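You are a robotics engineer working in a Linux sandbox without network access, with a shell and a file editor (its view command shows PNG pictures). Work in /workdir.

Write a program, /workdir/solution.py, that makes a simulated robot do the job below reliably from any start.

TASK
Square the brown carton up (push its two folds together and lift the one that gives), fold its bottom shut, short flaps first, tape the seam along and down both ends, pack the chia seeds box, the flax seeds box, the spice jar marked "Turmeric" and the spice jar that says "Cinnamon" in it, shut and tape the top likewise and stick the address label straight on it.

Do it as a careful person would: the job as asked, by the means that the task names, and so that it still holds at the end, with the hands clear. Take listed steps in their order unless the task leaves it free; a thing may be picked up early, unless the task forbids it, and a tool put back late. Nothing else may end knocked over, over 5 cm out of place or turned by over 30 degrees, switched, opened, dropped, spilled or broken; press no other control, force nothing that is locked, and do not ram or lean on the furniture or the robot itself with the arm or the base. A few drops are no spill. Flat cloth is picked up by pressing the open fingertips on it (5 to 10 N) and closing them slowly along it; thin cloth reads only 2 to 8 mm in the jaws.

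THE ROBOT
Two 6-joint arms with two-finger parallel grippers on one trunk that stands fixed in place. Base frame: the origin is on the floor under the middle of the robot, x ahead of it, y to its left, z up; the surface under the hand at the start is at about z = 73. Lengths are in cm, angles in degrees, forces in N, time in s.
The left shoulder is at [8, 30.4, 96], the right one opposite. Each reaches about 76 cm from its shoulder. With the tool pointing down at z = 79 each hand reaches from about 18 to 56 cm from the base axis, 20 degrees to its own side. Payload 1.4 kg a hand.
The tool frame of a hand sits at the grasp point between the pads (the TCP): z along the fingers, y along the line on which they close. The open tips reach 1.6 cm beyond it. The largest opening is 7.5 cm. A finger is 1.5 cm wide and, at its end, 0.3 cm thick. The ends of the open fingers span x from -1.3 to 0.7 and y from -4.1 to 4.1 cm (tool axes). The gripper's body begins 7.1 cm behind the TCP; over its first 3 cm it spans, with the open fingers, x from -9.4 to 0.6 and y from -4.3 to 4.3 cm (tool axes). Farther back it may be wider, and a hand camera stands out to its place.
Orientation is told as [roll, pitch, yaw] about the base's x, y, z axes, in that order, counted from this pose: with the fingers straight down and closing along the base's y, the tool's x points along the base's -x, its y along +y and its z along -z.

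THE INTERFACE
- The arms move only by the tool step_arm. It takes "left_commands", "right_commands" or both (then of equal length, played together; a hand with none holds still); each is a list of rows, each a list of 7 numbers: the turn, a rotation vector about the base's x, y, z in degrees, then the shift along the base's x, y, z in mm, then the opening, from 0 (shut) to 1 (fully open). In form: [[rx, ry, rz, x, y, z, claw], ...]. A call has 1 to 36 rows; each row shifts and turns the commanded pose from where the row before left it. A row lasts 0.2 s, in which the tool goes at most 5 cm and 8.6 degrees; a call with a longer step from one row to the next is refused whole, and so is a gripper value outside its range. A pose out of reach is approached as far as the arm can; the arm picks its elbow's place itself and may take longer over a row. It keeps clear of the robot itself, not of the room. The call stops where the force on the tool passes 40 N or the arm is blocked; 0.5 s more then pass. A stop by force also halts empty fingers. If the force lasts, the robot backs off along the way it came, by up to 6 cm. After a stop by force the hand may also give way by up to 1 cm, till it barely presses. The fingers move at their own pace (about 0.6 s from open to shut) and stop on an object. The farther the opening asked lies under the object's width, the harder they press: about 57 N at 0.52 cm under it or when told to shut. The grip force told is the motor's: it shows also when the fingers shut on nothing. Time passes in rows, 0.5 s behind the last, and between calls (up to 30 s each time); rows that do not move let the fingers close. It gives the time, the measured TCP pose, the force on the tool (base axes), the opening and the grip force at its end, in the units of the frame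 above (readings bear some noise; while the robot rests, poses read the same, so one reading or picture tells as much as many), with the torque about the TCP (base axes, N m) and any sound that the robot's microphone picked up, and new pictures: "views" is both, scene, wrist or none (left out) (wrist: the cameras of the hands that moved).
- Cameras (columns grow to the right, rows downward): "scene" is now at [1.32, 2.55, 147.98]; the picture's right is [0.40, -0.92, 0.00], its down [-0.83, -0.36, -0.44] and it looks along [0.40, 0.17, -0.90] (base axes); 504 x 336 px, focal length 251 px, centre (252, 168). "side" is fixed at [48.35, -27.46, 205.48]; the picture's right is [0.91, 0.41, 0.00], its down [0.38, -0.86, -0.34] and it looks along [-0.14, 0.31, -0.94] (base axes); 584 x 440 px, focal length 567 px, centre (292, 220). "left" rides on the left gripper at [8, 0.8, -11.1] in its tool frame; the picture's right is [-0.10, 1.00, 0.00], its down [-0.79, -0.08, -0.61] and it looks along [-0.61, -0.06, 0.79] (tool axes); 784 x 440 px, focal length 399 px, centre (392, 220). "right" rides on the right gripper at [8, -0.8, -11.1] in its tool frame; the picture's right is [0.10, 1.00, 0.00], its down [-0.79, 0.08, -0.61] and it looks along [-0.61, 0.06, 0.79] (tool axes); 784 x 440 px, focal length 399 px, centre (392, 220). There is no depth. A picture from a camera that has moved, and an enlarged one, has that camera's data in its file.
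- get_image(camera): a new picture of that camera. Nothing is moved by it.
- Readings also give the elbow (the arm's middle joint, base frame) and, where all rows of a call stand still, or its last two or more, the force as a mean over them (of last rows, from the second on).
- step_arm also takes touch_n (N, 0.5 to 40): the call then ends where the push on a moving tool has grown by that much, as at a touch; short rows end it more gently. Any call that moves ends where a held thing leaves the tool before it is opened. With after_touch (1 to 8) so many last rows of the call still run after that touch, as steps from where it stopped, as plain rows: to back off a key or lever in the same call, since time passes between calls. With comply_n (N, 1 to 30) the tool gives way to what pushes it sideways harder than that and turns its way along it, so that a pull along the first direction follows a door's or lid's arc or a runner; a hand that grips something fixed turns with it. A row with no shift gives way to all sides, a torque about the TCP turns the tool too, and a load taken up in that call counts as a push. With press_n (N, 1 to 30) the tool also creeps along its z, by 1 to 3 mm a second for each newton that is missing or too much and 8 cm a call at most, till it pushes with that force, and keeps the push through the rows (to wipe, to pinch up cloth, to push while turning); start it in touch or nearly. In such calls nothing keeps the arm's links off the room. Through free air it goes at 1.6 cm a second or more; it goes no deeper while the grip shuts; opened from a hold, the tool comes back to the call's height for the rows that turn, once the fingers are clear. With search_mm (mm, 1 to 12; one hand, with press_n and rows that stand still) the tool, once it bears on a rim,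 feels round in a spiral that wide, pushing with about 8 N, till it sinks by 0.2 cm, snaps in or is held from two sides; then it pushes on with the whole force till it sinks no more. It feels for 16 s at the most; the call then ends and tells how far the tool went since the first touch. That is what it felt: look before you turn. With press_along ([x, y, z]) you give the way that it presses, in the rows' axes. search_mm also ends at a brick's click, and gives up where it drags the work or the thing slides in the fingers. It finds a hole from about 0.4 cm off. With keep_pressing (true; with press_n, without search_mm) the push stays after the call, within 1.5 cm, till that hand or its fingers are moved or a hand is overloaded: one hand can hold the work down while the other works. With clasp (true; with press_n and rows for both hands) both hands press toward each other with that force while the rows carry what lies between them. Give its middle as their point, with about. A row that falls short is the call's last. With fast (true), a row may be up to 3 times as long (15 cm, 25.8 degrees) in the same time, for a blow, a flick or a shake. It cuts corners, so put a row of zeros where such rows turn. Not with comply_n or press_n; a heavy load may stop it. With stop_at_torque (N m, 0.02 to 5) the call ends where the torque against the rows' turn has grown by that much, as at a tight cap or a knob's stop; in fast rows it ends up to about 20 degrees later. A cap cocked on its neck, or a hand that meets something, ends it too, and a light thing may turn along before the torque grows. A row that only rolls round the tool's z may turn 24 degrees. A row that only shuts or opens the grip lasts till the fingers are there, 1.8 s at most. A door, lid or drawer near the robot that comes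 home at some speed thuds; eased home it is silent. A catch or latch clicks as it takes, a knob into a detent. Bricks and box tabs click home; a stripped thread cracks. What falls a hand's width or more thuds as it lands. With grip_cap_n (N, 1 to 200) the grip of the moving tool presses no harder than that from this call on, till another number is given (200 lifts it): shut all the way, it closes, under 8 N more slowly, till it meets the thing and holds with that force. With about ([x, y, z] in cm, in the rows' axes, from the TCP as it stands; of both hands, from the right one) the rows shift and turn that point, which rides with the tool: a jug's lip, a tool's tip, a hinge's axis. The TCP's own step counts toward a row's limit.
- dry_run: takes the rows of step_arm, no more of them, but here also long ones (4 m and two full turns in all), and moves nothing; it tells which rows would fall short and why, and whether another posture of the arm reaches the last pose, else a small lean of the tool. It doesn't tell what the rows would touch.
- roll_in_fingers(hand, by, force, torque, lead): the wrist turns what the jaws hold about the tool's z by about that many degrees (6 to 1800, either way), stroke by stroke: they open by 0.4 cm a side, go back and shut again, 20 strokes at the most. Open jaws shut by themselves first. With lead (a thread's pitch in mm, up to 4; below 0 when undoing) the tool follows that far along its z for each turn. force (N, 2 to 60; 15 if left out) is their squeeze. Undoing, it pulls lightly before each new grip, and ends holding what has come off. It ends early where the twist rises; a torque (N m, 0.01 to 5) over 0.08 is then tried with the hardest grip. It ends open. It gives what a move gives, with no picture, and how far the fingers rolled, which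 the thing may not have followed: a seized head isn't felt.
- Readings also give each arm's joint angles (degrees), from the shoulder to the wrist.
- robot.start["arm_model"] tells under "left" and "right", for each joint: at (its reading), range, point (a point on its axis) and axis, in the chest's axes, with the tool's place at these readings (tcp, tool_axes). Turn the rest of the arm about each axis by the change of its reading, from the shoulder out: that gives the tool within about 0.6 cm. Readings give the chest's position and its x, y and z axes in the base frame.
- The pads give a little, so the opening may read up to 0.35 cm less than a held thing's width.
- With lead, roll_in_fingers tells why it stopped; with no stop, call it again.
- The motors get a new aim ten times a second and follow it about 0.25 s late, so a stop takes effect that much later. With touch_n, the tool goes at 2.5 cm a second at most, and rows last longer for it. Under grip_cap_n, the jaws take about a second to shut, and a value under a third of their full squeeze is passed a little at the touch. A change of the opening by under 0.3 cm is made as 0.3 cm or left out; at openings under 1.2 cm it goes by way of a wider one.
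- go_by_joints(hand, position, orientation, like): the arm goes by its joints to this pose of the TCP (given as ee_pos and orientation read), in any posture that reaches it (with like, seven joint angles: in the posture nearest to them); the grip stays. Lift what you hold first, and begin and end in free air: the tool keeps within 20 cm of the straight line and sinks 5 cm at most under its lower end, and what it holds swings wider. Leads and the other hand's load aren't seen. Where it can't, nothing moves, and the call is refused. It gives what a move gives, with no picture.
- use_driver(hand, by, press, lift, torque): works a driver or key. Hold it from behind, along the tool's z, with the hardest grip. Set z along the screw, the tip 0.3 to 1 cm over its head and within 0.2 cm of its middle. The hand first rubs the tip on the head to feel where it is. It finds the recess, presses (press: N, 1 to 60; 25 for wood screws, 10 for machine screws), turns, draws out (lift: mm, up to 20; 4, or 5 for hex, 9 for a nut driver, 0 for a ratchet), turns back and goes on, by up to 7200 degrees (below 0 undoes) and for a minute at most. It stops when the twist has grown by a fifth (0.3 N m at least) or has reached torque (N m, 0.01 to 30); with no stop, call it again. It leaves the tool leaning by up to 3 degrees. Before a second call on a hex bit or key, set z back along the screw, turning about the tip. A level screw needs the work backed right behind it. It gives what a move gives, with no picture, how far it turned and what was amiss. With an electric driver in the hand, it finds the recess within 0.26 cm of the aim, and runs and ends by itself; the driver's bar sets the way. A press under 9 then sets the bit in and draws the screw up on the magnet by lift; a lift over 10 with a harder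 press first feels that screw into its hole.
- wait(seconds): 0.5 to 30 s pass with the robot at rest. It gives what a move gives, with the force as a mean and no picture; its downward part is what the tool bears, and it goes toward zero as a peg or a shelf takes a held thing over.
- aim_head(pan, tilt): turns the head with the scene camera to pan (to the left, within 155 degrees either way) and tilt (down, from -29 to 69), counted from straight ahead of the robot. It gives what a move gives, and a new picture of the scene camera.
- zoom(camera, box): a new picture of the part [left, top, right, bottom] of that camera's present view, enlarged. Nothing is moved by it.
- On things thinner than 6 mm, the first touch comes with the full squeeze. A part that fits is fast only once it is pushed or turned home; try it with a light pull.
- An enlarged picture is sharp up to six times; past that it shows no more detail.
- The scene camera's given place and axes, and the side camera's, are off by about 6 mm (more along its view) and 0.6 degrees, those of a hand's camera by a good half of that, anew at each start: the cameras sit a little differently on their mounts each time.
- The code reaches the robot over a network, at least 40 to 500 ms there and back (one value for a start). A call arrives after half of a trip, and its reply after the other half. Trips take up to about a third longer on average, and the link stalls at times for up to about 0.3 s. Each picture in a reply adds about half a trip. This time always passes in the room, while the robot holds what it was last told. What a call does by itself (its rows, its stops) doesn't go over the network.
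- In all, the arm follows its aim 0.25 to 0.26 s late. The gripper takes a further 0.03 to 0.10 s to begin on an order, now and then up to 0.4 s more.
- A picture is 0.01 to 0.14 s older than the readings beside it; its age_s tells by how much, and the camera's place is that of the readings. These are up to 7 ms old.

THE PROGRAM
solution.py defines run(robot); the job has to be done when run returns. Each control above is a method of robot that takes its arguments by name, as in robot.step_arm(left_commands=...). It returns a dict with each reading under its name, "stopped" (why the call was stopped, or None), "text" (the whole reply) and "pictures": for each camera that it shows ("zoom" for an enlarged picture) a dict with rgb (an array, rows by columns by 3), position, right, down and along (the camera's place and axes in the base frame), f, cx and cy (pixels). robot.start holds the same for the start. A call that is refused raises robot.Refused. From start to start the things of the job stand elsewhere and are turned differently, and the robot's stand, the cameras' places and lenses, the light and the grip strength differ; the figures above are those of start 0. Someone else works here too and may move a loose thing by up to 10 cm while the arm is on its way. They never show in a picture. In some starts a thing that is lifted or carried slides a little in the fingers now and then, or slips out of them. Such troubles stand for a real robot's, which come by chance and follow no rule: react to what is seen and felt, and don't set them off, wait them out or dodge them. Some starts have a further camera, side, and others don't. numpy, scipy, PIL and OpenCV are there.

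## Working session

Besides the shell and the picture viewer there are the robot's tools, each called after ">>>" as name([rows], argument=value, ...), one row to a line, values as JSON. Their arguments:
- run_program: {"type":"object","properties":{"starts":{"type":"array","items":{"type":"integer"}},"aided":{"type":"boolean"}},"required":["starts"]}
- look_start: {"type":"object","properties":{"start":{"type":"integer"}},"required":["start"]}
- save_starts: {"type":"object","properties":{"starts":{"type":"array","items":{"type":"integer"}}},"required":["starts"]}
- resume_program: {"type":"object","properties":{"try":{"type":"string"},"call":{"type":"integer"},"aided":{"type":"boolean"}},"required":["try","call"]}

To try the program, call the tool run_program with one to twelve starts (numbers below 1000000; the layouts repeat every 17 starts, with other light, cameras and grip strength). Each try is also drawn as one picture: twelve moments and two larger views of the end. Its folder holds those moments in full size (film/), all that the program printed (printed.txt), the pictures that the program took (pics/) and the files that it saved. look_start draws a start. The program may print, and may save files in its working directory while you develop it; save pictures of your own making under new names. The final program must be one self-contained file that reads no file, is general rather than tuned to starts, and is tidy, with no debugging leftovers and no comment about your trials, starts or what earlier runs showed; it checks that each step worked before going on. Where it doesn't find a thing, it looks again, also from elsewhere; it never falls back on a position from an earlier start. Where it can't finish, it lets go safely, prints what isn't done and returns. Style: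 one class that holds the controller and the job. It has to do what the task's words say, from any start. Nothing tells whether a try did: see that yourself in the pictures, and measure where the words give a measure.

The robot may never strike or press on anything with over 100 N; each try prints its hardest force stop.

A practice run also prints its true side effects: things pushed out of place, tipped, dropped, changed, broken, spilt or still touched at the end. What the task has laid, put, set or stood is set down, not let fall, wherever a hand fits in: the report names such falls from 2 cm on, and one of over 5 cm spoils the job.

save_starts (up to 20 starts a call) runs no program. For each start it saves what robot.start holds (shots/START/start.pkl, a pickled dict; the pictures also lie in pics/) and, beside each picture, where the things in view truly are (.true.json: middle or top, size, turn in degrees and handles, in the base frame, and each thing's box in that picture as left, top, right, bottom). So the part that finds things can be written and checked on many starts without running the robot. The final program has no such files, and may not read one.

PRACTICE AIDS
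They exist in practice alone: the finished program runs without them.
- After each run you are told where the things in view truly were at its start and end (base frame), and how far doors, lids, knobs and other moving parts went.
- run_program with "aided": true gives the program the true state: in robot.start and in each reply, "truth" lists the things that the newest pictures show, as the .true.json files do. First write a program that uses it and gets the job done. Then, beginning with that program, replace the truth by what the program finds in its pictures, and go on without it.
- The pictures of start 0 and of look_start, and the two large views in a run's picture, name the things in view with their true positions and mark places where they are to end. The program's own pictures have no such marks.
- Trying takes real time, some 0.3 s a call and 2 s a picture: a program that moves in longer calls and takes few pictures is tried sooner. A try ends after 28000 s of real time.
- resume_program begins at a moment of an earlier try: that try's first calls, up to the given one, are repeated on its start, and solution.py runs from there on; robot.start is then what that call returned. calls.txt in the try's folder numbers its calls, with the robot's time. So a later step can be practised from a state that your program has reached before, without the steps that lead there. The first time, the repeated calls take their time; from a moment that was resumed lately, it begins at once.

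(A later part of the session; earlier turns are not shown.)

```bash
cd /workdir && cat > /tmp/a.py <<'E'
import sys,re; sys.path.insert(0,'/workdir')
from S import *
import collections
D=fetch('runs/059_start3/dry.pkl'); none=np.zeros((0,4))
print(collections.Counter(re.sub(r'[\d.]+','#',t)[:110] for _,t in D).most_common(8))
names=['finger']*30+['plate']*12+['motor']*3+['boom']*4+['cam','swivel','swivel2','wrist']+['fore']*5+['elbow']+['upper']*4
def G(ql,qr):
    cl,rl=arm_balls('left',ql,4,none); cr,rr=arm_balls('right',qr,4,none)
    return np.linalg.norm(cl[:,None]-cr[None],axis=-1)-rl[:,None]-rr
res=collections.defaultdict(list); pos=[]; neg=[]
for Q,t in D:
    m=re.findall(r'row (\d+): ([^;]*)',t)
    if t.startswith('every'): neg+=[G(Q['left'][k],Q['right'][k]) for k in (30,35)]
    if not m: continue
    k,why=min((int(a),w) for a,w in m)
    if 'other arm' in why and k>12:
        g=G(Q['left'][k-1],Q['right'][k-1]); i,j=np.unravel_index(g.argmin(),g.shape); res[tuple(sorted((names[i],names[j])))].append(g.min()); pos.append(g); neg.append(G(Q['left'][k-2],Q['right'][k-2]))
for k,v in sorted(res.items(),key=lambda kv:-max(kv[1])): print(k,len(v),np.sort(v)[[0,len(v)//2,-2 if len(v)>1 else -1,-1]].round(1))
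pickle.dump((pos,neg,names),open('/tmp/pn.pkl','wb'))
E
python3 /tmp/a.py
```

```text
[('every row is in reach', 321), ('left hand would fall short: row # (row #: the arm would meet the other arm; short by # cm and # degrees; anoth', 71), ('right hand would fall short: row # (row #: the arm would meet the other arm; short by # cm and # degrees; anot', 27), ('left hand would fall short: row #, #, # (row #: the arm would meet the other arm; short by # cm and # degrees;', 17), ('left hand would fall short: row #, # (row #: the arm would meet the other arm; short by # cm and # degrees; an', 13), ('left hand would fall short: row #, #, #, # (row #: the arm would meet the other arm; short by # cm and # degre', 7), ('left hand would fall short: row #, #, #, #, #, #, # (row #: the arm would meet the other arm; short by # cm an', 7), ('left hand would fall short: row #, #, #, #, #, # (row #: the arm would meet the other arm; short by # cm and #', 6)]
('swivel2', 'wrist') 8 [-0.1  1.2  1.4  2.6]
('fore', 'swivel') 4 [-0.5 -0.4 -0.4  1.8]
('swivel2', 'swivel2') 18 [-0.6  0.1  0.9  1.5]
('swivel', 'swivel2') 3 [0.3 0.4 0.4 1.5]
('finger', 'swivel2') 41 [-2.9 -0.9  1.2  1.3]
('plate', 'swivel') 1 [1.3 1.3 1.3 1.3]
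('fore', 'swivel2') 7 [-0.4  0.2  0.5  1.2]
('plate', 'swivel2') 10 [-1.2  0.8  1.   1.1]
('plate', 'wrist') 3 [-0.   0.4  0.4  0.9]
('swivel', 'wrist') 2 [0.5 0.9 0.5 0.9]
('finger', 'wrist') 7 [-1.6  0.2  0.7  0.8]
('motor', 'swivel2') 4 [-0.2  0.5  0.5  0.8]
('motor', 'wrist') 1 [0.7 0.7 0.7 0.7]
('finger', 'swivel') 5 [-1.8 -1.  -0.2  0.6]
('boom', 'swivel2') 1 [0.2 0.2 0.2 0.2]
('cam', 'swivel') 4 [-1.8 -0.9 -0.9  0.2]
('fore', 'wrist') 1 [0.1 0.1 0.1 0.1]
('cam', 'swivel2') 3 [-2.6 -1.9 -1.9  0.1]
('fore', 'plate') 1 [0.1 0.1 0.1 0.1]
('cam', 'wrist') 2 [-0.1  0.  -0.1  0. ]
('cam', 'fore') 4 [-1.5 -0.6 -0.6 -0.2]
('finger', 'fore') 4 [-1.1 -0.5 -0.5 -0.3]
('finger', 'plate') 11 [-1.9 -1.3 -0.6 -0.6]
('swivel2', 'upper') 2 [-0.7 -0.6 -0.7 -0.6]
('boom', 'finger') 1 [-0.6 -0.6 -0.6 -0.6]
('cam', 'finger') 2 [-1.6 -0.9 -1.6 -0.9]
('plate', 'plate') 3 [-2.  -1.7 -1.7 -0.9]
('cam', 'motor') 4 [-2.3 -1.  -1.  -0.9]
('finger', 'motor') 14 [-3.6 -1.9 -1.6 -0.9]
('boom', 'plate') 1 [-1.1 -1.1 -1.1 -1.1]
('finger', 'finger') 4 [-2.1 -1.4 -1.4 -1.3]
('motor', 'plate') 2 [-2.9 -1.6 -2.9 -1.6]
('cam', 'plate') 1 [-2.6 -2.6 -2.6 -2.6]
```

```bash
cd /workdir && python3 - <<'E'
s=open('dev/t7.py').read()
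s=s.replace("(28, -30, 80), (55, 12, 108)","(25, -25, 80), (55, 25, 120)").replace("len(out) < 500","len(out) < 300").replace("len(out) < 3:","0:")
s=s.replace("        ts = np.r_","""        cl, rl = arm_balls('left', q0['left'] + (q['left'] - q0['left']) * c / 100, 4, none); cr, rr = arm_balls('right', q0['right'] + (q['right'] - q0['right']) * c / 100, 4, none)
        gg = np.linalg.norm(cl[:, None] - cr[None], axis=-1) - rl[:, None] - rr
        if max(np.unravel_index(gg.argmin(), gg.shape)) < 55: continue
        ts = np.r_""")
open('dev/t7.py','w').write(s)
E
./build dev/t7.py runs/052_start3/st_0051_survey.pkl
```

```text
(no output)
```

>>> resume_program(try="052_start3", call=51)

```text
start 3: the program ran to its end; ended at 376 s after 300 calls; force stops 0; side effects: none; picture: runs/060_start3/film.png
truly, at the start (base frame, cm): brown carton middle [47.2, -14.4, 73.2], turned -86.0 degrees; chia seeds box middle [43.1, 16.8, 77.2], turned -76.0 degrees; brown carton inside top [43.0, -14.6, 79.8], turned -86.0 degrees; flax seeds box middle [45.0, 6.3, 77.2], turned -85.0 degrees; spice jar middle [34.7, 15.1, 77.0], turned -70.0 degrees; spice jar middle [36.6, 4.7, 77.0], turned -88.0 degrees; address label middle [53.9, 13.5, 81.0], turned -80.0 degrees; lid middle [34.7, 15.1, 79.9], turned -70.0 degrees; lid middle [36.6, 4.7, 79.9], turned -88.0 degrees; brown carton left bottom flap middle [39.3, -12.3, 73.8], turned to 0.0 degrees (shut 90.0, open 0.0); brown carton front bottom flap middle [39.1, -14.9, 73.2], turned to 0.0 degrees (shut 90.0, open 0.0); parcel parts tray middle [47.9, 12.4, 73.4], turned -80.0 degrees; brown carton left wall middle [47.1, -11.9, 73.8], turned to 2.0 degrees (shut 90.0, open 0.0); brown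 carton back bottom flap middle [39.9, -27.8, 74.0], turned to 0.0 degrees (shut 90.0, open 0.0); label feeder middle [57.7, 14.1, 77.2], turned -80.0 degrees; brown carton back wall middle [48.0, -27.3, 74.0], turned to 178.0 degrees (shut 90.0, open 0.0)
truly, at the end (base frame, cm): chia seeds box middle [43.1, 16.8, 77.2], turned -76.0 degrees; brown carton inside top [43.0, -14.6, 79.8], turned -86.0 degrees; flax seeds box middle [45.0, 6.3, 77.2], turned -85.0 degrees; spice jar middle [34.7, 15.1, 77.0], turned -70.0 degrees; spice jar middle [36.6, 4.7, 77.0], turned -88.0 degrees; address label middle [53.9, 13.5, 81.0], turned -80.0 degrees; parcel fittings tray middle [48.9, -50.4, 73.4], turned -89.0 degrees; red tape gun middle [48.7, -49.9, 76.4], turned 1.0 degrees; brown carton right bottom flap middle [40.5, -30.3, 73.4], turned to -0.0 degrees (shut 90.0, open 0.0); brown carton back bottom flap middle [39.9, -27.8, 74.0], turned to 0.0 degrees (shut 90.0, open 0.0)
truly, parts that move: brown carton left bottom flap turns from 90 (shut) to 0 (open) degrees: 0 at the start, 0 to 0 on the way, 0 at the end; brown carton front bottom flap turns from 90 (shut) to 0 (open) degrees: 0 at the start, 0 to 0 on the way, 0 at the end; brown carton left wall turns from 90 (shut) to 0 (open) degrees: 2 at the start, 2 to 2 on the way, 2 at the end; brown carton back bottom flap turns from 90 (shut) to 0 (open) degrees: 0 at the start, 0 to 0 on the way, 0 at the end; brown carton back wall turns from 90 (shut) to 0 (open) degrees: 178 at the start, 178 to 178 on the way, 178 at the end; brown carton right bottom flap turns from 90 (shut) to 0 (open) degrees: -0 at the start, -0 to -0 on the way, -0 at the end
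```

```bash
cd /workdir; ls; wc -l src/*.py dev/*.py; cat /tmp/a.py
```

```text
S.py
__pycache__
build
dev
exp
last
lib.py
mk
pics
runs
shots
solution.py
src
start0
tools
view
   256 src/a_geometry.py
   138 src/b_models.py
   200 src/b_vision.py
   270 src/c_control.py
    51 src/d_capture.py
    95 src/e_calibrate.py
   151 src/f_survey.py
   173 src/g_open.py
   152 src/h_carry.py
    71 src/i_fold.py
    76 src/j_gun.py
    50 src/j_tape.py
     9 dev/cap.py
     4 dev/mockmore.py
     7 dev/t1.py
     4 dev/t2.py
     7 dev/t3.py
    12 dev/t4.py
    17 dev/t5.py
    23 dev/t6.py
    30 dev/t7.py
    63 dev/wrap.py
  1859 total
import sys,re; sys.path.insert(0,'/workdir')
from S import *
import collections
D=fetch('runs/059_start3/dry.pkl'); none=np.zeros((0,4))
print(collections.Counter(re.sub(r'[\d.]+','#',t)[:110] for _,t in D).most_common(8))
names=['finger']*30+['plate']*12+['motor']*3+['boom']*4+['cam','swivel','swivel2','wrist']+['fore']*5+['elbow']+['upper']*4
def G(ql,qr):
    cl,rl=arm_balls('left',ql,4,none); cr,rr=arm_balls('right',qr,4,none)
    return np.linalg.norm(cl[:,None]-cr[None],axis=-1)-rl[:,None]-rr
res=collections.defaultdict(list); pos=[]; neg=[]
for Q,t in D:
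    m=re.findall(r'row (\d+): ([^;]*)',t)
    if t.startswith('every'): neg+=[G(Q['left'][k],Q['right'][k]) for k in (30,35)]
    if not m: continue
    k,why=min((int(a),w) for a,w in m)
    if 'other arm' in why and k>12:
        g=G(Q['left'][k-1],Q['right'][k-1]); i,j=np.unravel_index(g.argmin(),g.shape); res[tuple(sorted((names[i],names[j])))].append(g.min()); pos.append(g); neg.append(G(Q['left'][k-2],Q['right'][k-2]))
for k,v in sorted(res.items(),key=lambda kv:-max(kv[1])): print(k,len(v),np.sort(v)[[0,len(v)//2,-2 if len(v)>1 else -1,-1]].round(1))
pickle.dump((pos,neg,names),open('/tmp/pn.pkl','wb'))
```

```bash
cd /workdir; cat src/a_geometry.py src/b_models.py
```

```text
"""Squares up a flat carton, tapes its bottom, packs it, tapes its top and labels it.

Lengths are in cm, angles in degrees and forces in N. Poses are 4 x 4 matrices in the base frame.
"""
import copy
import itertools
import math

import cv2
import numpy as np
from scipy.optimize import least_squares
from scipy.spatial.transform import Rotation

X, Y, Z = np.eye(3)
SIDE = {'left': 1, 'right': -1}
OTHER = {'left': 'right', 'right': 'left'}
TABLE = 73.0

# ---------------------------------------------------------------- the arms

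LOWER = np.array([-148., -88, 2, -88, 2, -118])
UPPER = np.array([173., 118, 175, 88, 178, 118])
STIFFNESS = np.array([80., 80, 80, 10, 10, 10]) * 100 * math.pi / 180  # N cm per degree
DOWN = np.diag([-1., 1, -1])
FULL_OPENING = 7.5
TIP = 1.6  # from the TCP to the fingers' ends

# Balls that fill a finger (x, z, radius; the tip first) and the rest of a hand (x, y, z, radius).
FINGER_BALLS = np.array([
    (-.55, 1.45, .15), (.45, 1.45, .15), (-1.6, .3, .3), (.3, .3, .35), (-2.6, -.9, .45), (.1, -.9, .5),
    (-3.7, -2.1, .6), (-.2, -2.3, .8), (-4.9, -3.4, .8), (-.7, -4.2, 1.3), (-6.6, -5.1, 1.), (-.8, -5.8, 1.4),
    (-8.4, -6.2, 1.1), (-3.4, -4.8, 1.4), (-5.3, -5.7, 1.4)])
HAND_BALLS = np.array(
    [(x, y, -7.4, 1.3) for x in (-8.1, -5.6, -3.2, -.7) for y in (-3, 0, 3)]
    + [(-4.4, 0, -11, 3.), (-4.4, 0, -14, 3.), (-8, 0, -10, 1.6)]
    + [(x, 0, -12.3, .6) for x in (0, 2, 4, 6)] + [(8.6, 0, -12, 1.9)])


class Trouble(Exception):
    """A step did not work out."""


def unit(v):
    v = np.asarray(v, float)
    return v / np.linalg.norm(v, axis=-1, keepdims=True)


def sin(angle):
    return np.sin(np.radians(angle))


def cos(angle):
    return np.cos(np.radians(angle))


def wrap(angle, period=360):
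    return (angle + period / 2) % period - period / 2


def pose(rotation=np.eye(3), position=(0, 0, 0)):
    rotation, position = np.asarray(rotation, float), np.asarray(position, float)
    result = np.zeros(np.broadcast_shapes(rotation.shape[:-2], position.shape[:-1]) + (4, 4))
    result[..., :3, :3], result[..., :3, 3], result[..., 3, 3] = rotation, position, 1
    return result


def shift(offset):
    return pose(position=offset)


def spin(vector):
    """The rotation matrices of rotation vectors."""
    vector = np.asarray(vector, float)
    return Rotation.from_rotvec(vector.reshape(-1, 3), degrees=True).as_matrix().reshape(vector.shape + (3,))


def turn(axis, angle, about=(0, 0, 0)):
    rotation = spin(np.multiply.outer(angle, axis))
    return pose(rotation, about - rotation @ np.asarray(about, float))


def standing(x, y, yaw, z=TABLE):
    return shift(np.stack(np.broadcast_arrays(x, y, z), -1)) @ turn(Z, yaw)


def yaw_of(frame):
    return np.degrees(np.arctan2(frame[..., 1, 0], frame[..., 0, 0]))


def apply(frame, points):
    """Points (n, 3) or one point, taken from a frame (or many) to its parent."""
    points = np.asarray(points, float)
    if points.ndim == 1:
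        return frame[..., :3, :3] @ points + frame[..., :3, 3]
    return points @ np.swapaxes(frame[..., :3, :3], -1, -2) + frame[..., None, :3, 3]


def between(first, second):
    """The rotation vectors that turn the first poses into the second."""
    change = second[..., :3, :3] @ np.swapaxes(first[..., :3, :3], -1, -2)
    return Rotation.from_matrix(change.reshape(-1, 3, 3)).as_rotvec(degrees=True).reshape(change.shape[:-1])


def tool(along, camera_side, tip):
    """The pose of a hand whose fingers point along a direction and end at a point."""
    z = unit(along)
    y = unit(np.cross(z, camera_side))
    return pose(np.stack(np.broadcast_arrays(np.cross(y, z), y, z), -1), tip - TIP * z)


def pushing(frame, force, at=TIP * Z, torque=0):
    """A waypoint at which a hand exerts a force at a point of its own."""
    return frame, np.r_[force, np.cross(frame[:3, :3] @ at, force) + torque]


def grid(*ranges):
    """All combinations of the values, as one array for each range."""
    return [values.ravel() for values in np.meshgrid(*ranges, indexing='ij')]


def forward(hand, angles):
    """The tool's pose, and a point on each joint's axis and the axis itself."""
    side = SIDE[hand]
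    q1, q2, q3, q4, q5, q6 = np.moveaxis(np.asarray(angles, float), -1, 0)[..., None]
    out = cos(q1) * X - side * sin(q1) * Y
    across = np.cross(Z, out)

    def pitched(angle):
        return cos(angle) * out + sin(angle) * Z

    base = np.array([6, 30 * side, 96]) + 0 * out
    shoulder = base + 2 * out
    elbow = shoulder + 26.4 * pitched(90 - q2)
    wrist = elbow + 24.5 * pitched(90 - q2 - q3) + 6 * pitched(180 - q2 - q3)
    link, up = pitched(90 - q2 - q3 - q4), pitched(180 - q2 - q3 - q4)
    swivel = wrist + 7.4 * link
    z = sin(q5) * link - side * cos(q5) * across
    x = -cos(q6) * up + side * sin(q6) * np.cross(z, up)
    frame = pose(np.stack([x, np.cross(z, x), z], -1), swivel + 16.63 * z + 4.4 * x)
    points = np.stack([base, shoulder, elbow, wrist, swivel, swivel], -2)
    axes = np.stack([-side * Z + 0 * out, across, across, across, side * up, -side * z], -2)
    return frame, points, axes


def inverse(hand, frame):
    """Joint angles for tool poses, and by how many cm the arm could still stretch."""
    side = SIDE[hand]
    x, z = frame[..., :3, 0], frame[..., :3, 2]
    swivel = frame[..., :3, 3] - 16.63 * z - 4.4 * x - (6, 30 * side, 96)
    out = unit(swivel * (1, 1, 0))
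    across = np.cross(Z, out)
    sideways = (z * across).sum(-1)
    link = unit(z - across * sideways[..., None] + 1e-9 * out)
    wrist = swivel - 7.4 * link
    radius, height = (wrist * out).sum(-1) - 2, wrist[..., 2]
    span, forearm = np.hypot(radius, height), math.hypot(24.5, 6)
    upper = np.arctan2(height, radius) + np.arccos(np.clip((26.4**2 + span**2 - forearm**2) / (52.8 * span), -1, 1))
    lower = np.arctan2(height - 26.4 * np.sin(upper), radius - 26.4 * np.cos(upper)) - math.atan2(6, 24.5)
    under = np.cross(across, link)
    angles = np.degrees(np.stack([
        -side * np.arctan2(out[..., 1], out[..., 0]), math.pi / 2 - upper, upper - lower,
        lower - np.arctan2(link[..., 2], (link * out).sum(-1)),
        math.pi / 2 + side * np.arcsin(np.clip(sideways, -1, 1)),
        -side * np.arctan2((x * np.cross(z, under)).sum(-1), (x * under).sum(-1))], -1))
    angles[..., 3] = wrap(angles[..., 3])
    return angles, 26.4 + forearm - span


def joint_torques(hand, angles, wrench):
    """The joints' torques (N cm) for a force and a torque about the TCP."""
    frame, points, axes = forward(hand, angles)
    lever = frame[..., None, :3, 3] - points
    return (axes * (np.cross(lever, wrench[..., None, :3]) + wrench[..., None, 3:])).sum(-1)


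def own_weight(hand, angles):
    """The torques (N m) of the arm's weight on its joints."""
    frame, points, axes = forward(hand, angles)
    centres = np.stack([points[..., 1:3, :].mean(-2), points[..., 2:4, :].mean(-2), points[..., 3:5, :].mean(-2),
                        apply(frame, (-3.5, 0, -10))], -2)
    borne = np.array([[0, 0, 0, 0], [1, 1, 1, 1], [0, 1, 1, 1], [0, 0, 1, 1], [0, 0, 0, 1], [0, 0, 0, 1]])
    lever = (borne * (.144, .096, .07, .085))[..., None] * (centres[..., None, :, :] - points[..., None, :])
    return (axes * np.cross(lever.sum(-2), -Z)).sum(-1)


def hand_balls(opening, load=np.zeros((0, 4))):
    """Centres, in the tool's frame, and radii of balls that fill a hand and its load, the fingertips first."""
    balls = np.vstack([[(x, side * r, z, r) for x, z, r in FINGER_BALLS for side in (1, -1)], HAND_BALLS, load])
    sides = np.r_[[.5, -.5] * len(FINGER_BALLS), np.zeros(len(HAND_BALLS) + len(load))]
    return balls[:, :3] + np.multiply.outer(opening, np.outer(sides, Y)), balls[:, 3]


def arm_balls(hand, angles, opening, load):
    """Centres and radii of balls that fill an arm: fingertips first, then hand, load and links."""
    frame, points, axes = forward(hand, angles)
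    local, sizes = hand_balls(opening, load)
    shoulder, elbow, wrist, swivel = (points[..., k, :] for k in (1, 2, 3, 4))
    crook = elbow + unit(np.cross(wrist - elbow, axes[..., 1, :]) + .245 * (wrist - elbow)) * 5
    links = [swivel, swivel + 5 * SIDE[hand] * axes[..., 4, :]]
    links += [wrist + (crook - wrist) * t for t in (0, .2, .4, .6, .8, 1)]
    links += [elbow + (shoulder - elbow) * t for t in (0, .25, .5, .75, 1)]
    radii = [3.6, 4, 4.2, 4.2, 4.2, 4.2, 4.4, 4.8, 5.5, 4.6, 4.6, 4.8, 6.5]
    return np.concatenate([apply(frame, local), np.stack(links, -2)], -2), np.r_[sizes, radii]


def box(frame, low, high):
    """A box as (pose of its centre, half sizes)."""
    low, high = np.asarray(low, float), np.asarray(high, float)
    return frame @ shift((low + high) / 2), abs(high - low) / 2


def box_distance(points, solid):
    """How far points lie from a box; a moving box has a pose for each row of points."""
    frame, half = solid
    beyond = abs((points - frame[..., None, :3, 3]) @ frame[..., :3, :3]) - half
    return np.linalg.norm(np.maximum(beyond, 0), axis=-1) + np.minimum(beyond.max(-1), 0)


def corners(solid):
    return apply(solid[0], np.array(list(itertools.product((-1, 1), repeat=3))) * solid[1])


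# ---------------------------------------------------------------- pictures

def project(picture, points):
    """Column and row at which points show, counted from the first pixel's centre."""
    offset = np.asarray(points, float) - picture['position']
    depth = offset @ picture['along']
    return np.stack([picture['cx'] - .5 + picture['f'] * (offset @ picture['right']) / depth,
                     picture['cy'] - .5 + picture['f'] * (offset @ picture['down']) / depth], -1)


def rays(picture, pixels):
    pixels = (np.asarray(pixels, float) + .5 - (picture['cx'], picture['cy'])) / picture['f']
    return picture['along'] + pixels[..., :1] * picture['right'] + pixels[..., 1:] * picture['down']


def on_level(picture, pixels, height):
    """The points at a height that show at these pixels."""
    ray = rays(picture, pixels)
    return picture['position'] + ray * ((height - picture['position'][2]) / ray[..., 2])[..., None]


def camera_pose(picture):
    return pose(np.stack([picture['right'], picture['down'], picture['along']], -1), picture['position'])


def seen_from(picture, frame):
    return dict(picture, right=frame[:3, 0], down=frame[:3, 1], along=frame[:3, 2], position=frame[:3, 3])


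def sample(image, pixels):
    pixels = pixels.astype(np.float32)
    return cv2.remap(image, pixels[..., 0], pixels[..., 1], cv2.INTER_LINEAR)


# ---------------------------------------------------------------- the carton

# Inner measures of the carton; its frame has x along the long walls and z along the tube.
LENGTH, WIDTH, HEIGHT, BOARD, FLAP = 18., 13., 9.6, .35, 6.5
NEAR, RIGHT, FAR, LEFT = range(4)


def wall_frames(carton):
    """A frame in the middle of each wall's inner face, with x along the wall and y pointing inwards."""
    lean = WIDTH * np.array([cos(carton['skew']), sin(carton['skew']), 0])
    first, second = np.array([(-LENGTH / 2, -WIDTH / 2, 0), (LENGTH / 2, -WIDTH / 2, 0)])
    middles = (first + second) / 2, second + lean / 2, (first + second) / 2 + lean, first + lean / 2
    headings = 0, carton['skew'], 180, carton['skew'] + 180
    return [carton['frame'] @ shift(middle) @ turn(Z, heading) for middle, heading in zip(middles, headings)]


def flap_frame(carton, wall, angle, end=1):
    """A frame in the middle of a flap's crease, with z along the flap and y off its inner face."""
    crease = HEIGHT / 2 - BOARD * (wall % 2)
    return wall_frames(carton)[wall] @ turn(Y, 90 - 90 * end) @ shift(crease * Z) @ turn(X, -np.asarray(angle))


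def carton_panels(carton):
    panels = {}
    for wall, frame in enumerate(wall_frames(carton)):
        half, crease = (WIDTH if wall % 2 else LENGTH) / 2, HEIGHT / 2 - BOARD * (wall % 2)
        panels['wall', wall] = box(frame, (-half, -BOARD, -crease), (half, 0, crease))
        for name, end in (('upper', 1), ('lower', -1)):
            panels[name, wall] = box(flap_frame(carton, wall, carton[name][wall], end),
                                     (.2 - half, -BOARD, 0), (half - .2, 0, FLAP))
    return panels


def carton_top(carton):
    """A frame in the middle of the shut upper flaps' outer face, with x along their seam."""
    return carton['frame'] @ shift((WIDTH / 2 * cos(carton['skew']), WIDTH / 2 * (sin(carton['skew']) - 1), HEIGHT / 2 + BOARD))


def moving_panels(cartons):
    """The panels of a carton that passes through several states, each with one pose for each state."""
    states = [carton_panels(carton) for carton in cartons]
    return {name: (np.array([state[name][0] for state in states]), half) for name, (_, half) in states[0].items()}


def lying_carton(x, y, yaw, skew):
    """The carton on its front wall, whose middle is at x, y."""
    frame = standing(x, y, yaw, TABLE + BOARD + WIDTH / 2) @ turn(X, 90)
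    return {'frame': frame, 'skew': skew, 'upper': np.zeros(4), 'lower': np.zeros(4)}


def outline(solids):
    """Boxes as a model to fit: their edges and themselves."""
    solids = list(solids)
    return np.concatenate([box_edges(solid) for solid in solids]), solids


def drum(frame, radius, low, high):
    """A cylinder round a frame's z as a model to fit."""
    edges = np.concatenate([ring_edges(frame, z * Z, radius) for z in (low, high)])
    half = .97 * radius * np.array([cos(22.5), sin(22.5)])
    return edges, [box(frame @ turn(Z, angle), (*-half, low), (*half, high)) for angle in (0, 45, 90, 135)]


def joined(*models):
    return np.concatenate([edges for edges, _ in models]), [solid for _, solids in models for solid in solids]



# ---------------------------------------------------------------- the other things

TRAY_SIZE, TRAY_FLOOR = (24., 35.), TABLE + .5
PACKET_SIZE, JAR_RADIUS, GOODS_HEIGHT = (5.6, 3.6), 2.15, 7.4
LABEL_SIZE, LABEL_LEVEL = (9., 5.8), TRAY_FLOOR + 7.5
# The tape gun lies on its side, with x towards its nose; it tapes with its -y ahead.
GUN_LEVEL, GUN_WEIGHT, TAPING_LEAN = TRAY_FLOOR + 2.9, 4.5, 20
ROLL, ROLLER = np.array([3.7, .7, 0]), np.array([14.2, -5.22, 0])


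def slab(frame, size, height):
    return box(frame, (-size[0] / 2, -size[1] / 2, 0), (size[0] / 2, size[1] / 2, height))


def tray_model(values):
    return outline([slab(standing(*values), TRAY_SIZE, .9)])


def packet_model(values):
    return outline([slab(standing(*values, TRAY_FLOOR), np.subtract(PACKET_SIZE, .2), GOODS_HEIGHT - .1)])


def jar_model(values):
    frame = standing(*values[:2], 0, TRAY_FLOOR)
    return joined(drum(frame, JAR_RADIUS, .1, 4.6), drum(frame, 1.95, 5.5, 7.3))


def feeder_model(values):
    """The label, whose free end points along x, and the feeder under it."""
    frame = standing(*values, LABEL_LEVEL)
    return outline([slab(frame, LABEL_SIZE, .02), box(frame, (-9.75, -6, -7.5), (2.05, 6, 0))])


def gun_model(frame):
    return joined(drum(frame @ shift(ROLL), 5.42, -2.43, 2.43), drum(frame @ shift(ROLL), 3.85, -2.45, 2.45),
                  drum(frame @ shift(ROLLER), 1., -2.68, 2.68), outline([box(frame, (-15.25, -3, -1.4), (-2.4, -1, 1.4))]))


def gun_solids(frame):
    return [box(frame, (-1.7, -4.8, -2.9), (9.2, 6.2, 2.9)), box(frame, (-15.3, -3, -1.4), (-1.7, -1, 1.4)),
            box(frame, (8, -6.3, -2.9), (15.3, 0, 2.9))]


def gun_grip(camera_side, lean, place):
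    """A hand's pose in the gun's frame as it holds the handle, with its camera towards the nose (1) or away (-1)."""
    along = np.multiply.outer(sin(lean), X) - np.multiply.outer(cos(lean), Z)
    return tool(along, camera_side * X, np.multiply.outer(place, X) + (0, -2, -.2) + TIP * along)


def gun_load(grip):
    """What a hand has to know of the gun that it holds: its pose, weight, centre and balls that fill it."""
    balls = np.array([(*ROLL + 2.9 * np.array([cos(a), sin(a), 0]), 3.1) for a in range(0, 360, 60)]
                     + [(x, -2, 0, 1.6) for x in (-14, -11, -8, -5, -2)]
                     + [(x, y, z, 1.2) for x, y in (ROLLER[:2], (11.5, -4), (14, -2.5), (11.5, -1)) for z in (-1.7, 1.7)])
    frame = np.linalg.inv(grip)
    return {'frame': frame, 'weight': GUN_WEIGHT, 'centre': apply(frame, X),
            'balls': np.column_stack([apply(frame, balls[:, :3]), balls[:, 3]])}


def lying_gun_model(values):
    return gun_model(standing(*values, GUN_LEVEL))


# For each thing: the level of its top, the top's tones against the tray's, its model and the turns to try.
THINGS = {
    'label': (LABEL_LEVEL, (.2, .12, -.02), feeder_model, range(0, 360, 15)),
    'chia seeds box': (TRAY_FLOOR + GOODS_HEIGHT, (-.3, .3, -.33), packet_model, range(0, 180, 15)),
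    'flax seeds box': (TRAY_FLOOR + GOODS_HEIGHT, (.2, .13, .01), packet_model, range(0, 180, 15)),
    'turmeric jar': (TRAY_FLOOR + 7.3, (-.32, -1.4, .55), jar_model, [0]),
    'cinnamon jar': (TRAY_FLOOR + 7.3, (-.8, -.52, -.03), jar_model, [0])}
```

```bash
cd /workdir; cat src/c_control.py
```

```text
class CartonPacker:
    """Controls the two arms and does the job."""

    def __init__(self, robot):
        self.robot = robot
        self.reading = robot.start
        self.random = np.random.default_rng(0)
        self.heard = ''
        # What the calibration finds: the joints' offsets and give under load, and how bases and cameras sit.
        self.errors = {hand: np.zeros(10) for hand in SIDE}
        self.base_error = {hand: np.eye(4) for hand in SIDE}
        self.mount_error = {hand: np.eye(4) for hand in SIDE}
        self.head_error = np.eye(4)
        self.head = None
        # What each arm was last told: as the controller knows it, and as pose and wrench in the room.
        self.told = {hand: self.read_pose(hand) for hand in SIDE}
        self.aim = {hand: (self.hand_pose(hand), np.zeros(6)) for hand in SIDE}
        self.opening = {hand: self.reading[hand + '_gripper_width'] for hand in SIDE}
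        self.load = {hand: None for hand in SIDE}
        # Obstacles by name, each a list of boxes.
        self.solids = {
            'table': [box(np.eye(4), (10, -120, 50), (150, 120, TABLE))],
            'robot': [box(np.eye(4), (-30, -43, 80), (15, 43, 89.5)), box(np.eye(4), (-14, -5, 88), (0, 5, 145)),
                      box(np.eye(4), (-14, -11, 139), (7, 11, 160))],
            'room': [box(np.eye(4), (-30, 68, 50), (150, 120, 200)), box(np.eye(4), (80, -120, 50), (150, 120, 200))],
            'unknown': [box(np.eye(4), (10, -120, 50), (150, 120, 83)), box(np.eye(4), (62, -12, 50), (99, 60, 105))]}
        self.carton = None
        self.things = {}
        self.wood = None
        self.table_edge = None

    # ------------------------------------------------------------ readings and kinematics

    def call(self, name, **arguments):
        reply = getattr(self.robot, name)(**arguments)
        if 'left_ee_pos' in reply:
            self.reading = reply
        self.heard += ''.join(line for line in reply['text'].splitlines() if line.startswith('heard'))
        return reply

    def read_pose(self, hand):
        rotation = Rotation.from_euler('xyz', self.reading[hand + '_orientation'], degrees=True).as_matrix()
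        return pose(rotation @ DOWN, self.reading[hand + '_ee_pos'])

    @staticmethod
    def joint_error(hand, angles, errors):
        return errors[:6] + np.r_[0, errors[6:10], 0] * own_weight(hand, angles)

    def hand_angles(self, hand):
        angles = inverse(hand, self.read_pose(hand))[0]
        return angles + self.joint_error(hand, angles, self.errors[hand])

    def pose_at(self, hand, angles):
        return self.base_error[hand] @ forward(hand, angles)[0]

    def hand_pose(self, hand):
        """Where the hand truly is."""
        return self.pose_at(hand, self.hand_angles(hand))

    def fingertip(self, hand):
        return apply(self.hand_pose(hand), TIP * Z)

    def width(self, hand):
        return self.reading[hand + '_gripper_width']

    def solve(self, hand, frames):
        """True joint angles for poses, and their margin to the limits and to full stretch in degrees."""
        angles, slack = inverse(hand, np.linalg.inv(self.base_error[hand]) @ frames)
        read = angles - self.errors[hand][:6]
        margin = np.minimum(read - LOWER - (0, 0, 0, 0, 6, 0), UPPER - (0, 0, 0, 0, 6, 0) - read).min(-1)
        return angles, np.minimum(margin, 8 * slack)

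    def aimed_angles(self, hand):
        return self.solve(hand, self.aim[hand][0])[0]

    # ------------------------------------------------------------ keeping clear

    def balls(self, hand, angles=None, opening=None):
        angles = self.aimed_angles(hand) if angles is None else angles
        opening = self.opening[hand] if opening is None else opening
        load = self.load[hand]['balls'] if self.load[hand] else np.zeros((0, 4))
        centres, radii = arm_balls(hand, angles, opening, load)
        return apply(self.base_error[hand], centres), radii

    def obstacles(self, without=()):
        solids = dict(self.solids)
        if self.carton and 'carton' not in without:
            solids.update({name: [panel] for name, panel in carton_panels(self.carton).items()})
        return [solid for name, group in solids.items() if name not in without for solid in group]

    def clearance(self, hand, angles, obstacles, opening=None, tips=0, other=None):
        """The room around an arm in each posture; so many balls from each fingertip up do not count.

        other holds the other arm's balls, as it stands if left out; () leaves that arm out.
        """
        centres, radii = self.balls(hand, angles, opening)
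        centres, radii = centres[..., 2 * tips:, :], radii[2 * tips:]
        room = np.full(centres.shape[:-2], 9.)
        flat = centres.reshape(-1, 3)
        low, high = flat.min(0) - 9, flat.max(0) + 9
        for solid in obstacles:
            extent = corners(solid).reshape(-1, 3)
            if (extent.max(0) > low).all() and (extent.min(0) < high).all():
                room = np.minimum(room, (box_distance(centres[..., :-2, :], solid) - radii[:-2]).min(-1))
        other = self.balls(OTHER[hand]) if other is None else other
        own = (centres[..., -4:, :], radii[-4:] - .5)
        pairs = [(centres[..., :-13, :], radii[:-13], *own)] + ([(centres, radii, *other)] if other else [])
        for mine, my_radii, theirs, their_radii in pairs:
            square = ((mine**2).sum(-1)[..., :, None] + (theirs**2).sum(-1)[..., None, :]
                      - 2 * mine @ np.swapaxes(theirs, -1, -2))
            gaps = np.sqrt(np.maximum(square, 0)) - my_radii[:, None] - their_radii
            room = np.minimum(room, gaps.min((-1, -2)) - .5)
        return room

    def rate(self, hand, candidates, obstacles, **options):
        """How comfortably the arm passes each row of poses: below 0 it cannot, 1 is ample."""
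        angles, margin = self.solve(hand, candidates)
        jump = abs(np.diff(angles, axis=1)).max((1, 2), initial=0)
        rating = np.minimum(np.minimum((margin.min(1) - 1) / 8, (100 - jump) / 20), 1.)
        hopeful = np.flatnonzero(rating > -.5)
        for part in np.array_split(hopeful, len(hopeful) * candidates.shape[1] // 1500 + 1):
            if len(part):
                room = self.clearance(hand, angles[part], obstacles, **options).min(1)
                rating[part] = np.minimum(rating[part], room / 1.2)
        return rating

    def best(self, what, rating, cost=0):
        """The index of the best of the rated ways to do something."""
        if rating.max() <= -.15:
            raise Trouble('found no way to ' + what)
        return int(np.argmax(np.where(rating > min(.2, rating.max() - .05), rating - cost, -np.inf)))

    def choose(self, what, hand, candidates, obstacles, cost=0, **options):
        return candidates[self.best(what, self.rate(hand, candidates, obstacles, **options), cost)]

    def along(self, hand, frames, opening=None):
        """An arm's balls at each of some poses."""
        return self.balls(hand, self.solve(hand, frames)[0], opening)

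    def plan(self, hand, start, goal, obstacles):
        """Joint angles at the corners of a free way (two trees of postures grown towards each other)."""
        weights = np.array([.7, .7, .6, .4, .35, .25])
        ends = np.array([start, goal])
        end_room = self.clearance(hand, ends, obstacles) - .25

        def free(a, b):
            steps = int(np.linalg.norm((b - a) * weights) / 1.2) + 2
            way = a + (b - a) * np.linspace(0, 1, steps)[:, None]
            from_ends = np.linalg.norm((way[:, None] - ends) * weights, axis=-1)
            needed = np.minimum((end_room + .12 * np.maximum(from_ends - 2, 0)).min(1), 2.5)
            return (self.clearance(hand, way, obstacles) >= needed).all()

        way = [start, goal] if free(start, goal) else None
        trees = [[[start]], [[goal]]]
        low, high = LOWER + self.errors[hand][:6] + 8, UPPER + self.errors[hand][:6] - 8
        for attempt in range(1500):
            if way:
                break
            grown, met = trees[attempt % 2], trees[1 - attempt % 2]
            spread = self.random.uniform(8, 50)
            wish = start + (goal - start) * self.random.uniform() + self.random.normal(0, spread, 6) + (0, -10, 0, 0, 0, 0)
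            wish = np.clip(wish, low + (0, 0, 15, 0, 8, 0), high - (0, 0, 0, 0, 8, 0))
            branch = min(grown, key=lambda b: np.linalg.norm((b[-1] - wish) * weights))
            wish = branch[-1] + (wish - branch[-1]) * min(1, 35 / np.linalg.norm((wish - branch[-1]) * weights))
            if free(branch[-1], wish):
                grown.append(branch + [wish])
                for twig in sorted(met, key=lambda b: np.linalg.norm((b[-1] - wish) * weights))[:2]:
                    if free(wish, twig[-1]):
                        way = (grown[-1] + twig[::-1])[::-1 if attempt % 2 else 1]
                        break
        if not way:
            raise Trouble(f'found no free way for the {hand} arm')
        for _ in range(12 if len(way) > 2 else 0):
            a, b = np.sort(self.random.uniform(-.5, len(way) - .5, 2)).clip(0, len(way) - 1)
            first, last = (way[int(t)] + (way[math.ceil(t)] - way[int(t)]) * (t % 1) for t in (a, b))
            if math.ceil(b) - int(a) > 1 and free(first, last):
                way = way[:math.ceil(a)] + [first, last] + way[int(b) + 1:]
        return way

    # ------------------------------------------------------------ moving

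    def follow(self, ways, step=2., hold=1, openings=None, **options):
        """Leads hands through waypoints, each a pose or (pose, wrench that the hand exerts about its TCP).

        The joints are soft, so a wrench is made by aiming each joint as far beyond its place as it will give.
        """
        traces = {hand: [self.aim[hand]] for hand in ways}
        for waypoints in zip(*ways.values()):
            legs, count = {}, 1
            for hand, waypoint in zip(ways, waypoints):
                first, pushed = traces[hand][-1]
                last, push = waypoint if isinstance(waypoint, tuple) else (waypoint, np.zeros(6))
                turned, moved = between(first, last), last[:3, 3] - first[:3, 3]
                legs[hand] = first, pushed, turned, moved, push - pushed
                effort = np.linalg.norm((push - pushed) * (1, 1, 1, .05, .05, .05))
                count = max(count, math.ceil(np.linalg.norm(moved) / step + effort / 2.5 - 1e-6),
                            math.ceil(np.linalg.norm(turned) / min(7, 3 + 2 * step) + effort / 5 - 1e-6))
            for hand, (first, pushed, turned, moved, more) in legs.items():
                traces[hand] += [(pose(spin(turned * t) @ first[:3, :3], first[:3, 3] + moved * t), pushed + more * t)
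                                 for t in np.arange(1, count + 1) / count]
        self.opening.update(openings or {})
        targets = {hand: self.commands(hand, trace[1:] + trace[-1:] * hold) for hand, trace in traces.items()}
        reply = self.send(targets, options)
        self.aim.update({hand: trace[-1] for hand, trace in traces.items()})
        return reply

    def commands(self, hand, trace):
        """The poses to tell the controller so that the hand takes the poses and exerts the wrenches."""
        frames, wrenches = np.array([t[0] for t in trace]), np.array([t[1] for t in trace])
        angles, margin = self.solve(hand, frames)
        if margin.min() < -10:
            raise Trouble(f'the {hand} arm cannot reach that far')
        if self.load[hand]:
            lift = self.load[hand]['weight'] * Z
            wrenches[:, :3] += lift
            wrenches[:, 3:] += np.cross(frames[:, :3, :3] @ self.load[hand]['centre'], lift)
        angles = angles + joint_torques(hand, angles, wrenches) / STIFFNESS \
            - self.joint_error(hand, angles, self.errors[hand])
        return forward(hand, np.clip(angles, LOWER + (.5, .5, 16, .5, 2, .5), UPPER - (.5, .5, .5, .5, 2, .5)))[0]

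    def send(self, targets, options):
        """Turns the poses into rows and plays them."""
        moves = {}
        for hand, frames in targets.items():
            before = np.concatenate([self.told[hand][None], frames[:-1]])
            moves[hand] = np.hstack([between(before, frames), 10 * (frames - before)[:, :3, 3]])
        splits = np.max([np.maximum(np.linalg.norm(move[:, :3], axis=1) / 8.4, np.linalg.norm(move[:, 3:], axis=1) / 49)
                         for move in moves.values()], 0).astype(int) + 1
        rows = {hand: [[*row, min(1., self.opening[hand] / FULL_OPENING)]
                       for row in np.repeat(move / splits[:, None], splits, 0).round(5).tolist()]
                for hand, move in moves.items()}
        total = int(splits.sum())
        for part in np.array_split(np.arange(total), math.ceil(total / 36)):
            reply = self.call('step_arm', **{hand + '_commands': rows[hand][part[0]:part[-1] + 1] for hand in rows},
                              **options)
            if reply['stopped'] or 'out of reach' in reply['text']:
                for hand in rows:
                    self.told[hand], self.aim[hand] = self.read_pose(hand), (self.hand_pose(hand), np.zeros(6))
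                raise Trouble('an arm was stopped: ' + str(reply['stopped'] or 'out of reach'))
        self.told.update({hand: frames[-1] for hand, frames in targets.items()})
        return reply

    def move(self, hand, *waypoints, opening=None, **options):
        return self.follow({hand: waypoints}, openings=None if opening is None else {hand: opening}, **options)

    def grip(self, hand, opening, hold=3, **options):
        return self.move(hand, self.aim[hand], opening=opening, hold=hold, **options)

    def travel(self, hand, goal, opening=None, without=(), **options):
        """Takes a hand to a pose round all that is in its way."""
        if opening is not None and abs(opening - self.opening[hand]) > .05:
            self.grip(hand, opening, hold=1)
        angles = self.solve(hand, goal)[0]
        way = self.plan(hand, self.aimed_angles(hand), angles, self.obstacles(without))
        frames = []
        for a, b in zip(way, way[1:]):
            fine = self.pose_at(hand, a + (b - a) * np.linspace(0, 1, 12)[:, None])
            count = max(np.linalg.norm(np.diff(fine[:, :3, 3], axis=0), axis=1).sum() / 3.4,
                        np.linalg.norm(between(fine[:-1], fine[1:]), axis=1).sum() / 6, abs(b - a).max() / 7)
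            if count > .01:
                speeds = np.r_[.5, np.ones(math.ceil(count) - 1), .5]
                frames += list(self.pose_at(hand, a + (b - a) * (np.cumsum(speeds) / speeds.sum())[:, None]))
        return self.move(hand, *frames, goal, step=4.5, **options)

    def park(self, *hands):
        for hand in hands or SIDE:
            goal = standing(20, 55 * SIDE[hand], 60 * SIDE[hand], 100) @ pose(DOWN)
            if not np.allclose(goal, self.aim[hand][0], atol=.01):
                self.travel(hand, goal, hold=0)
```

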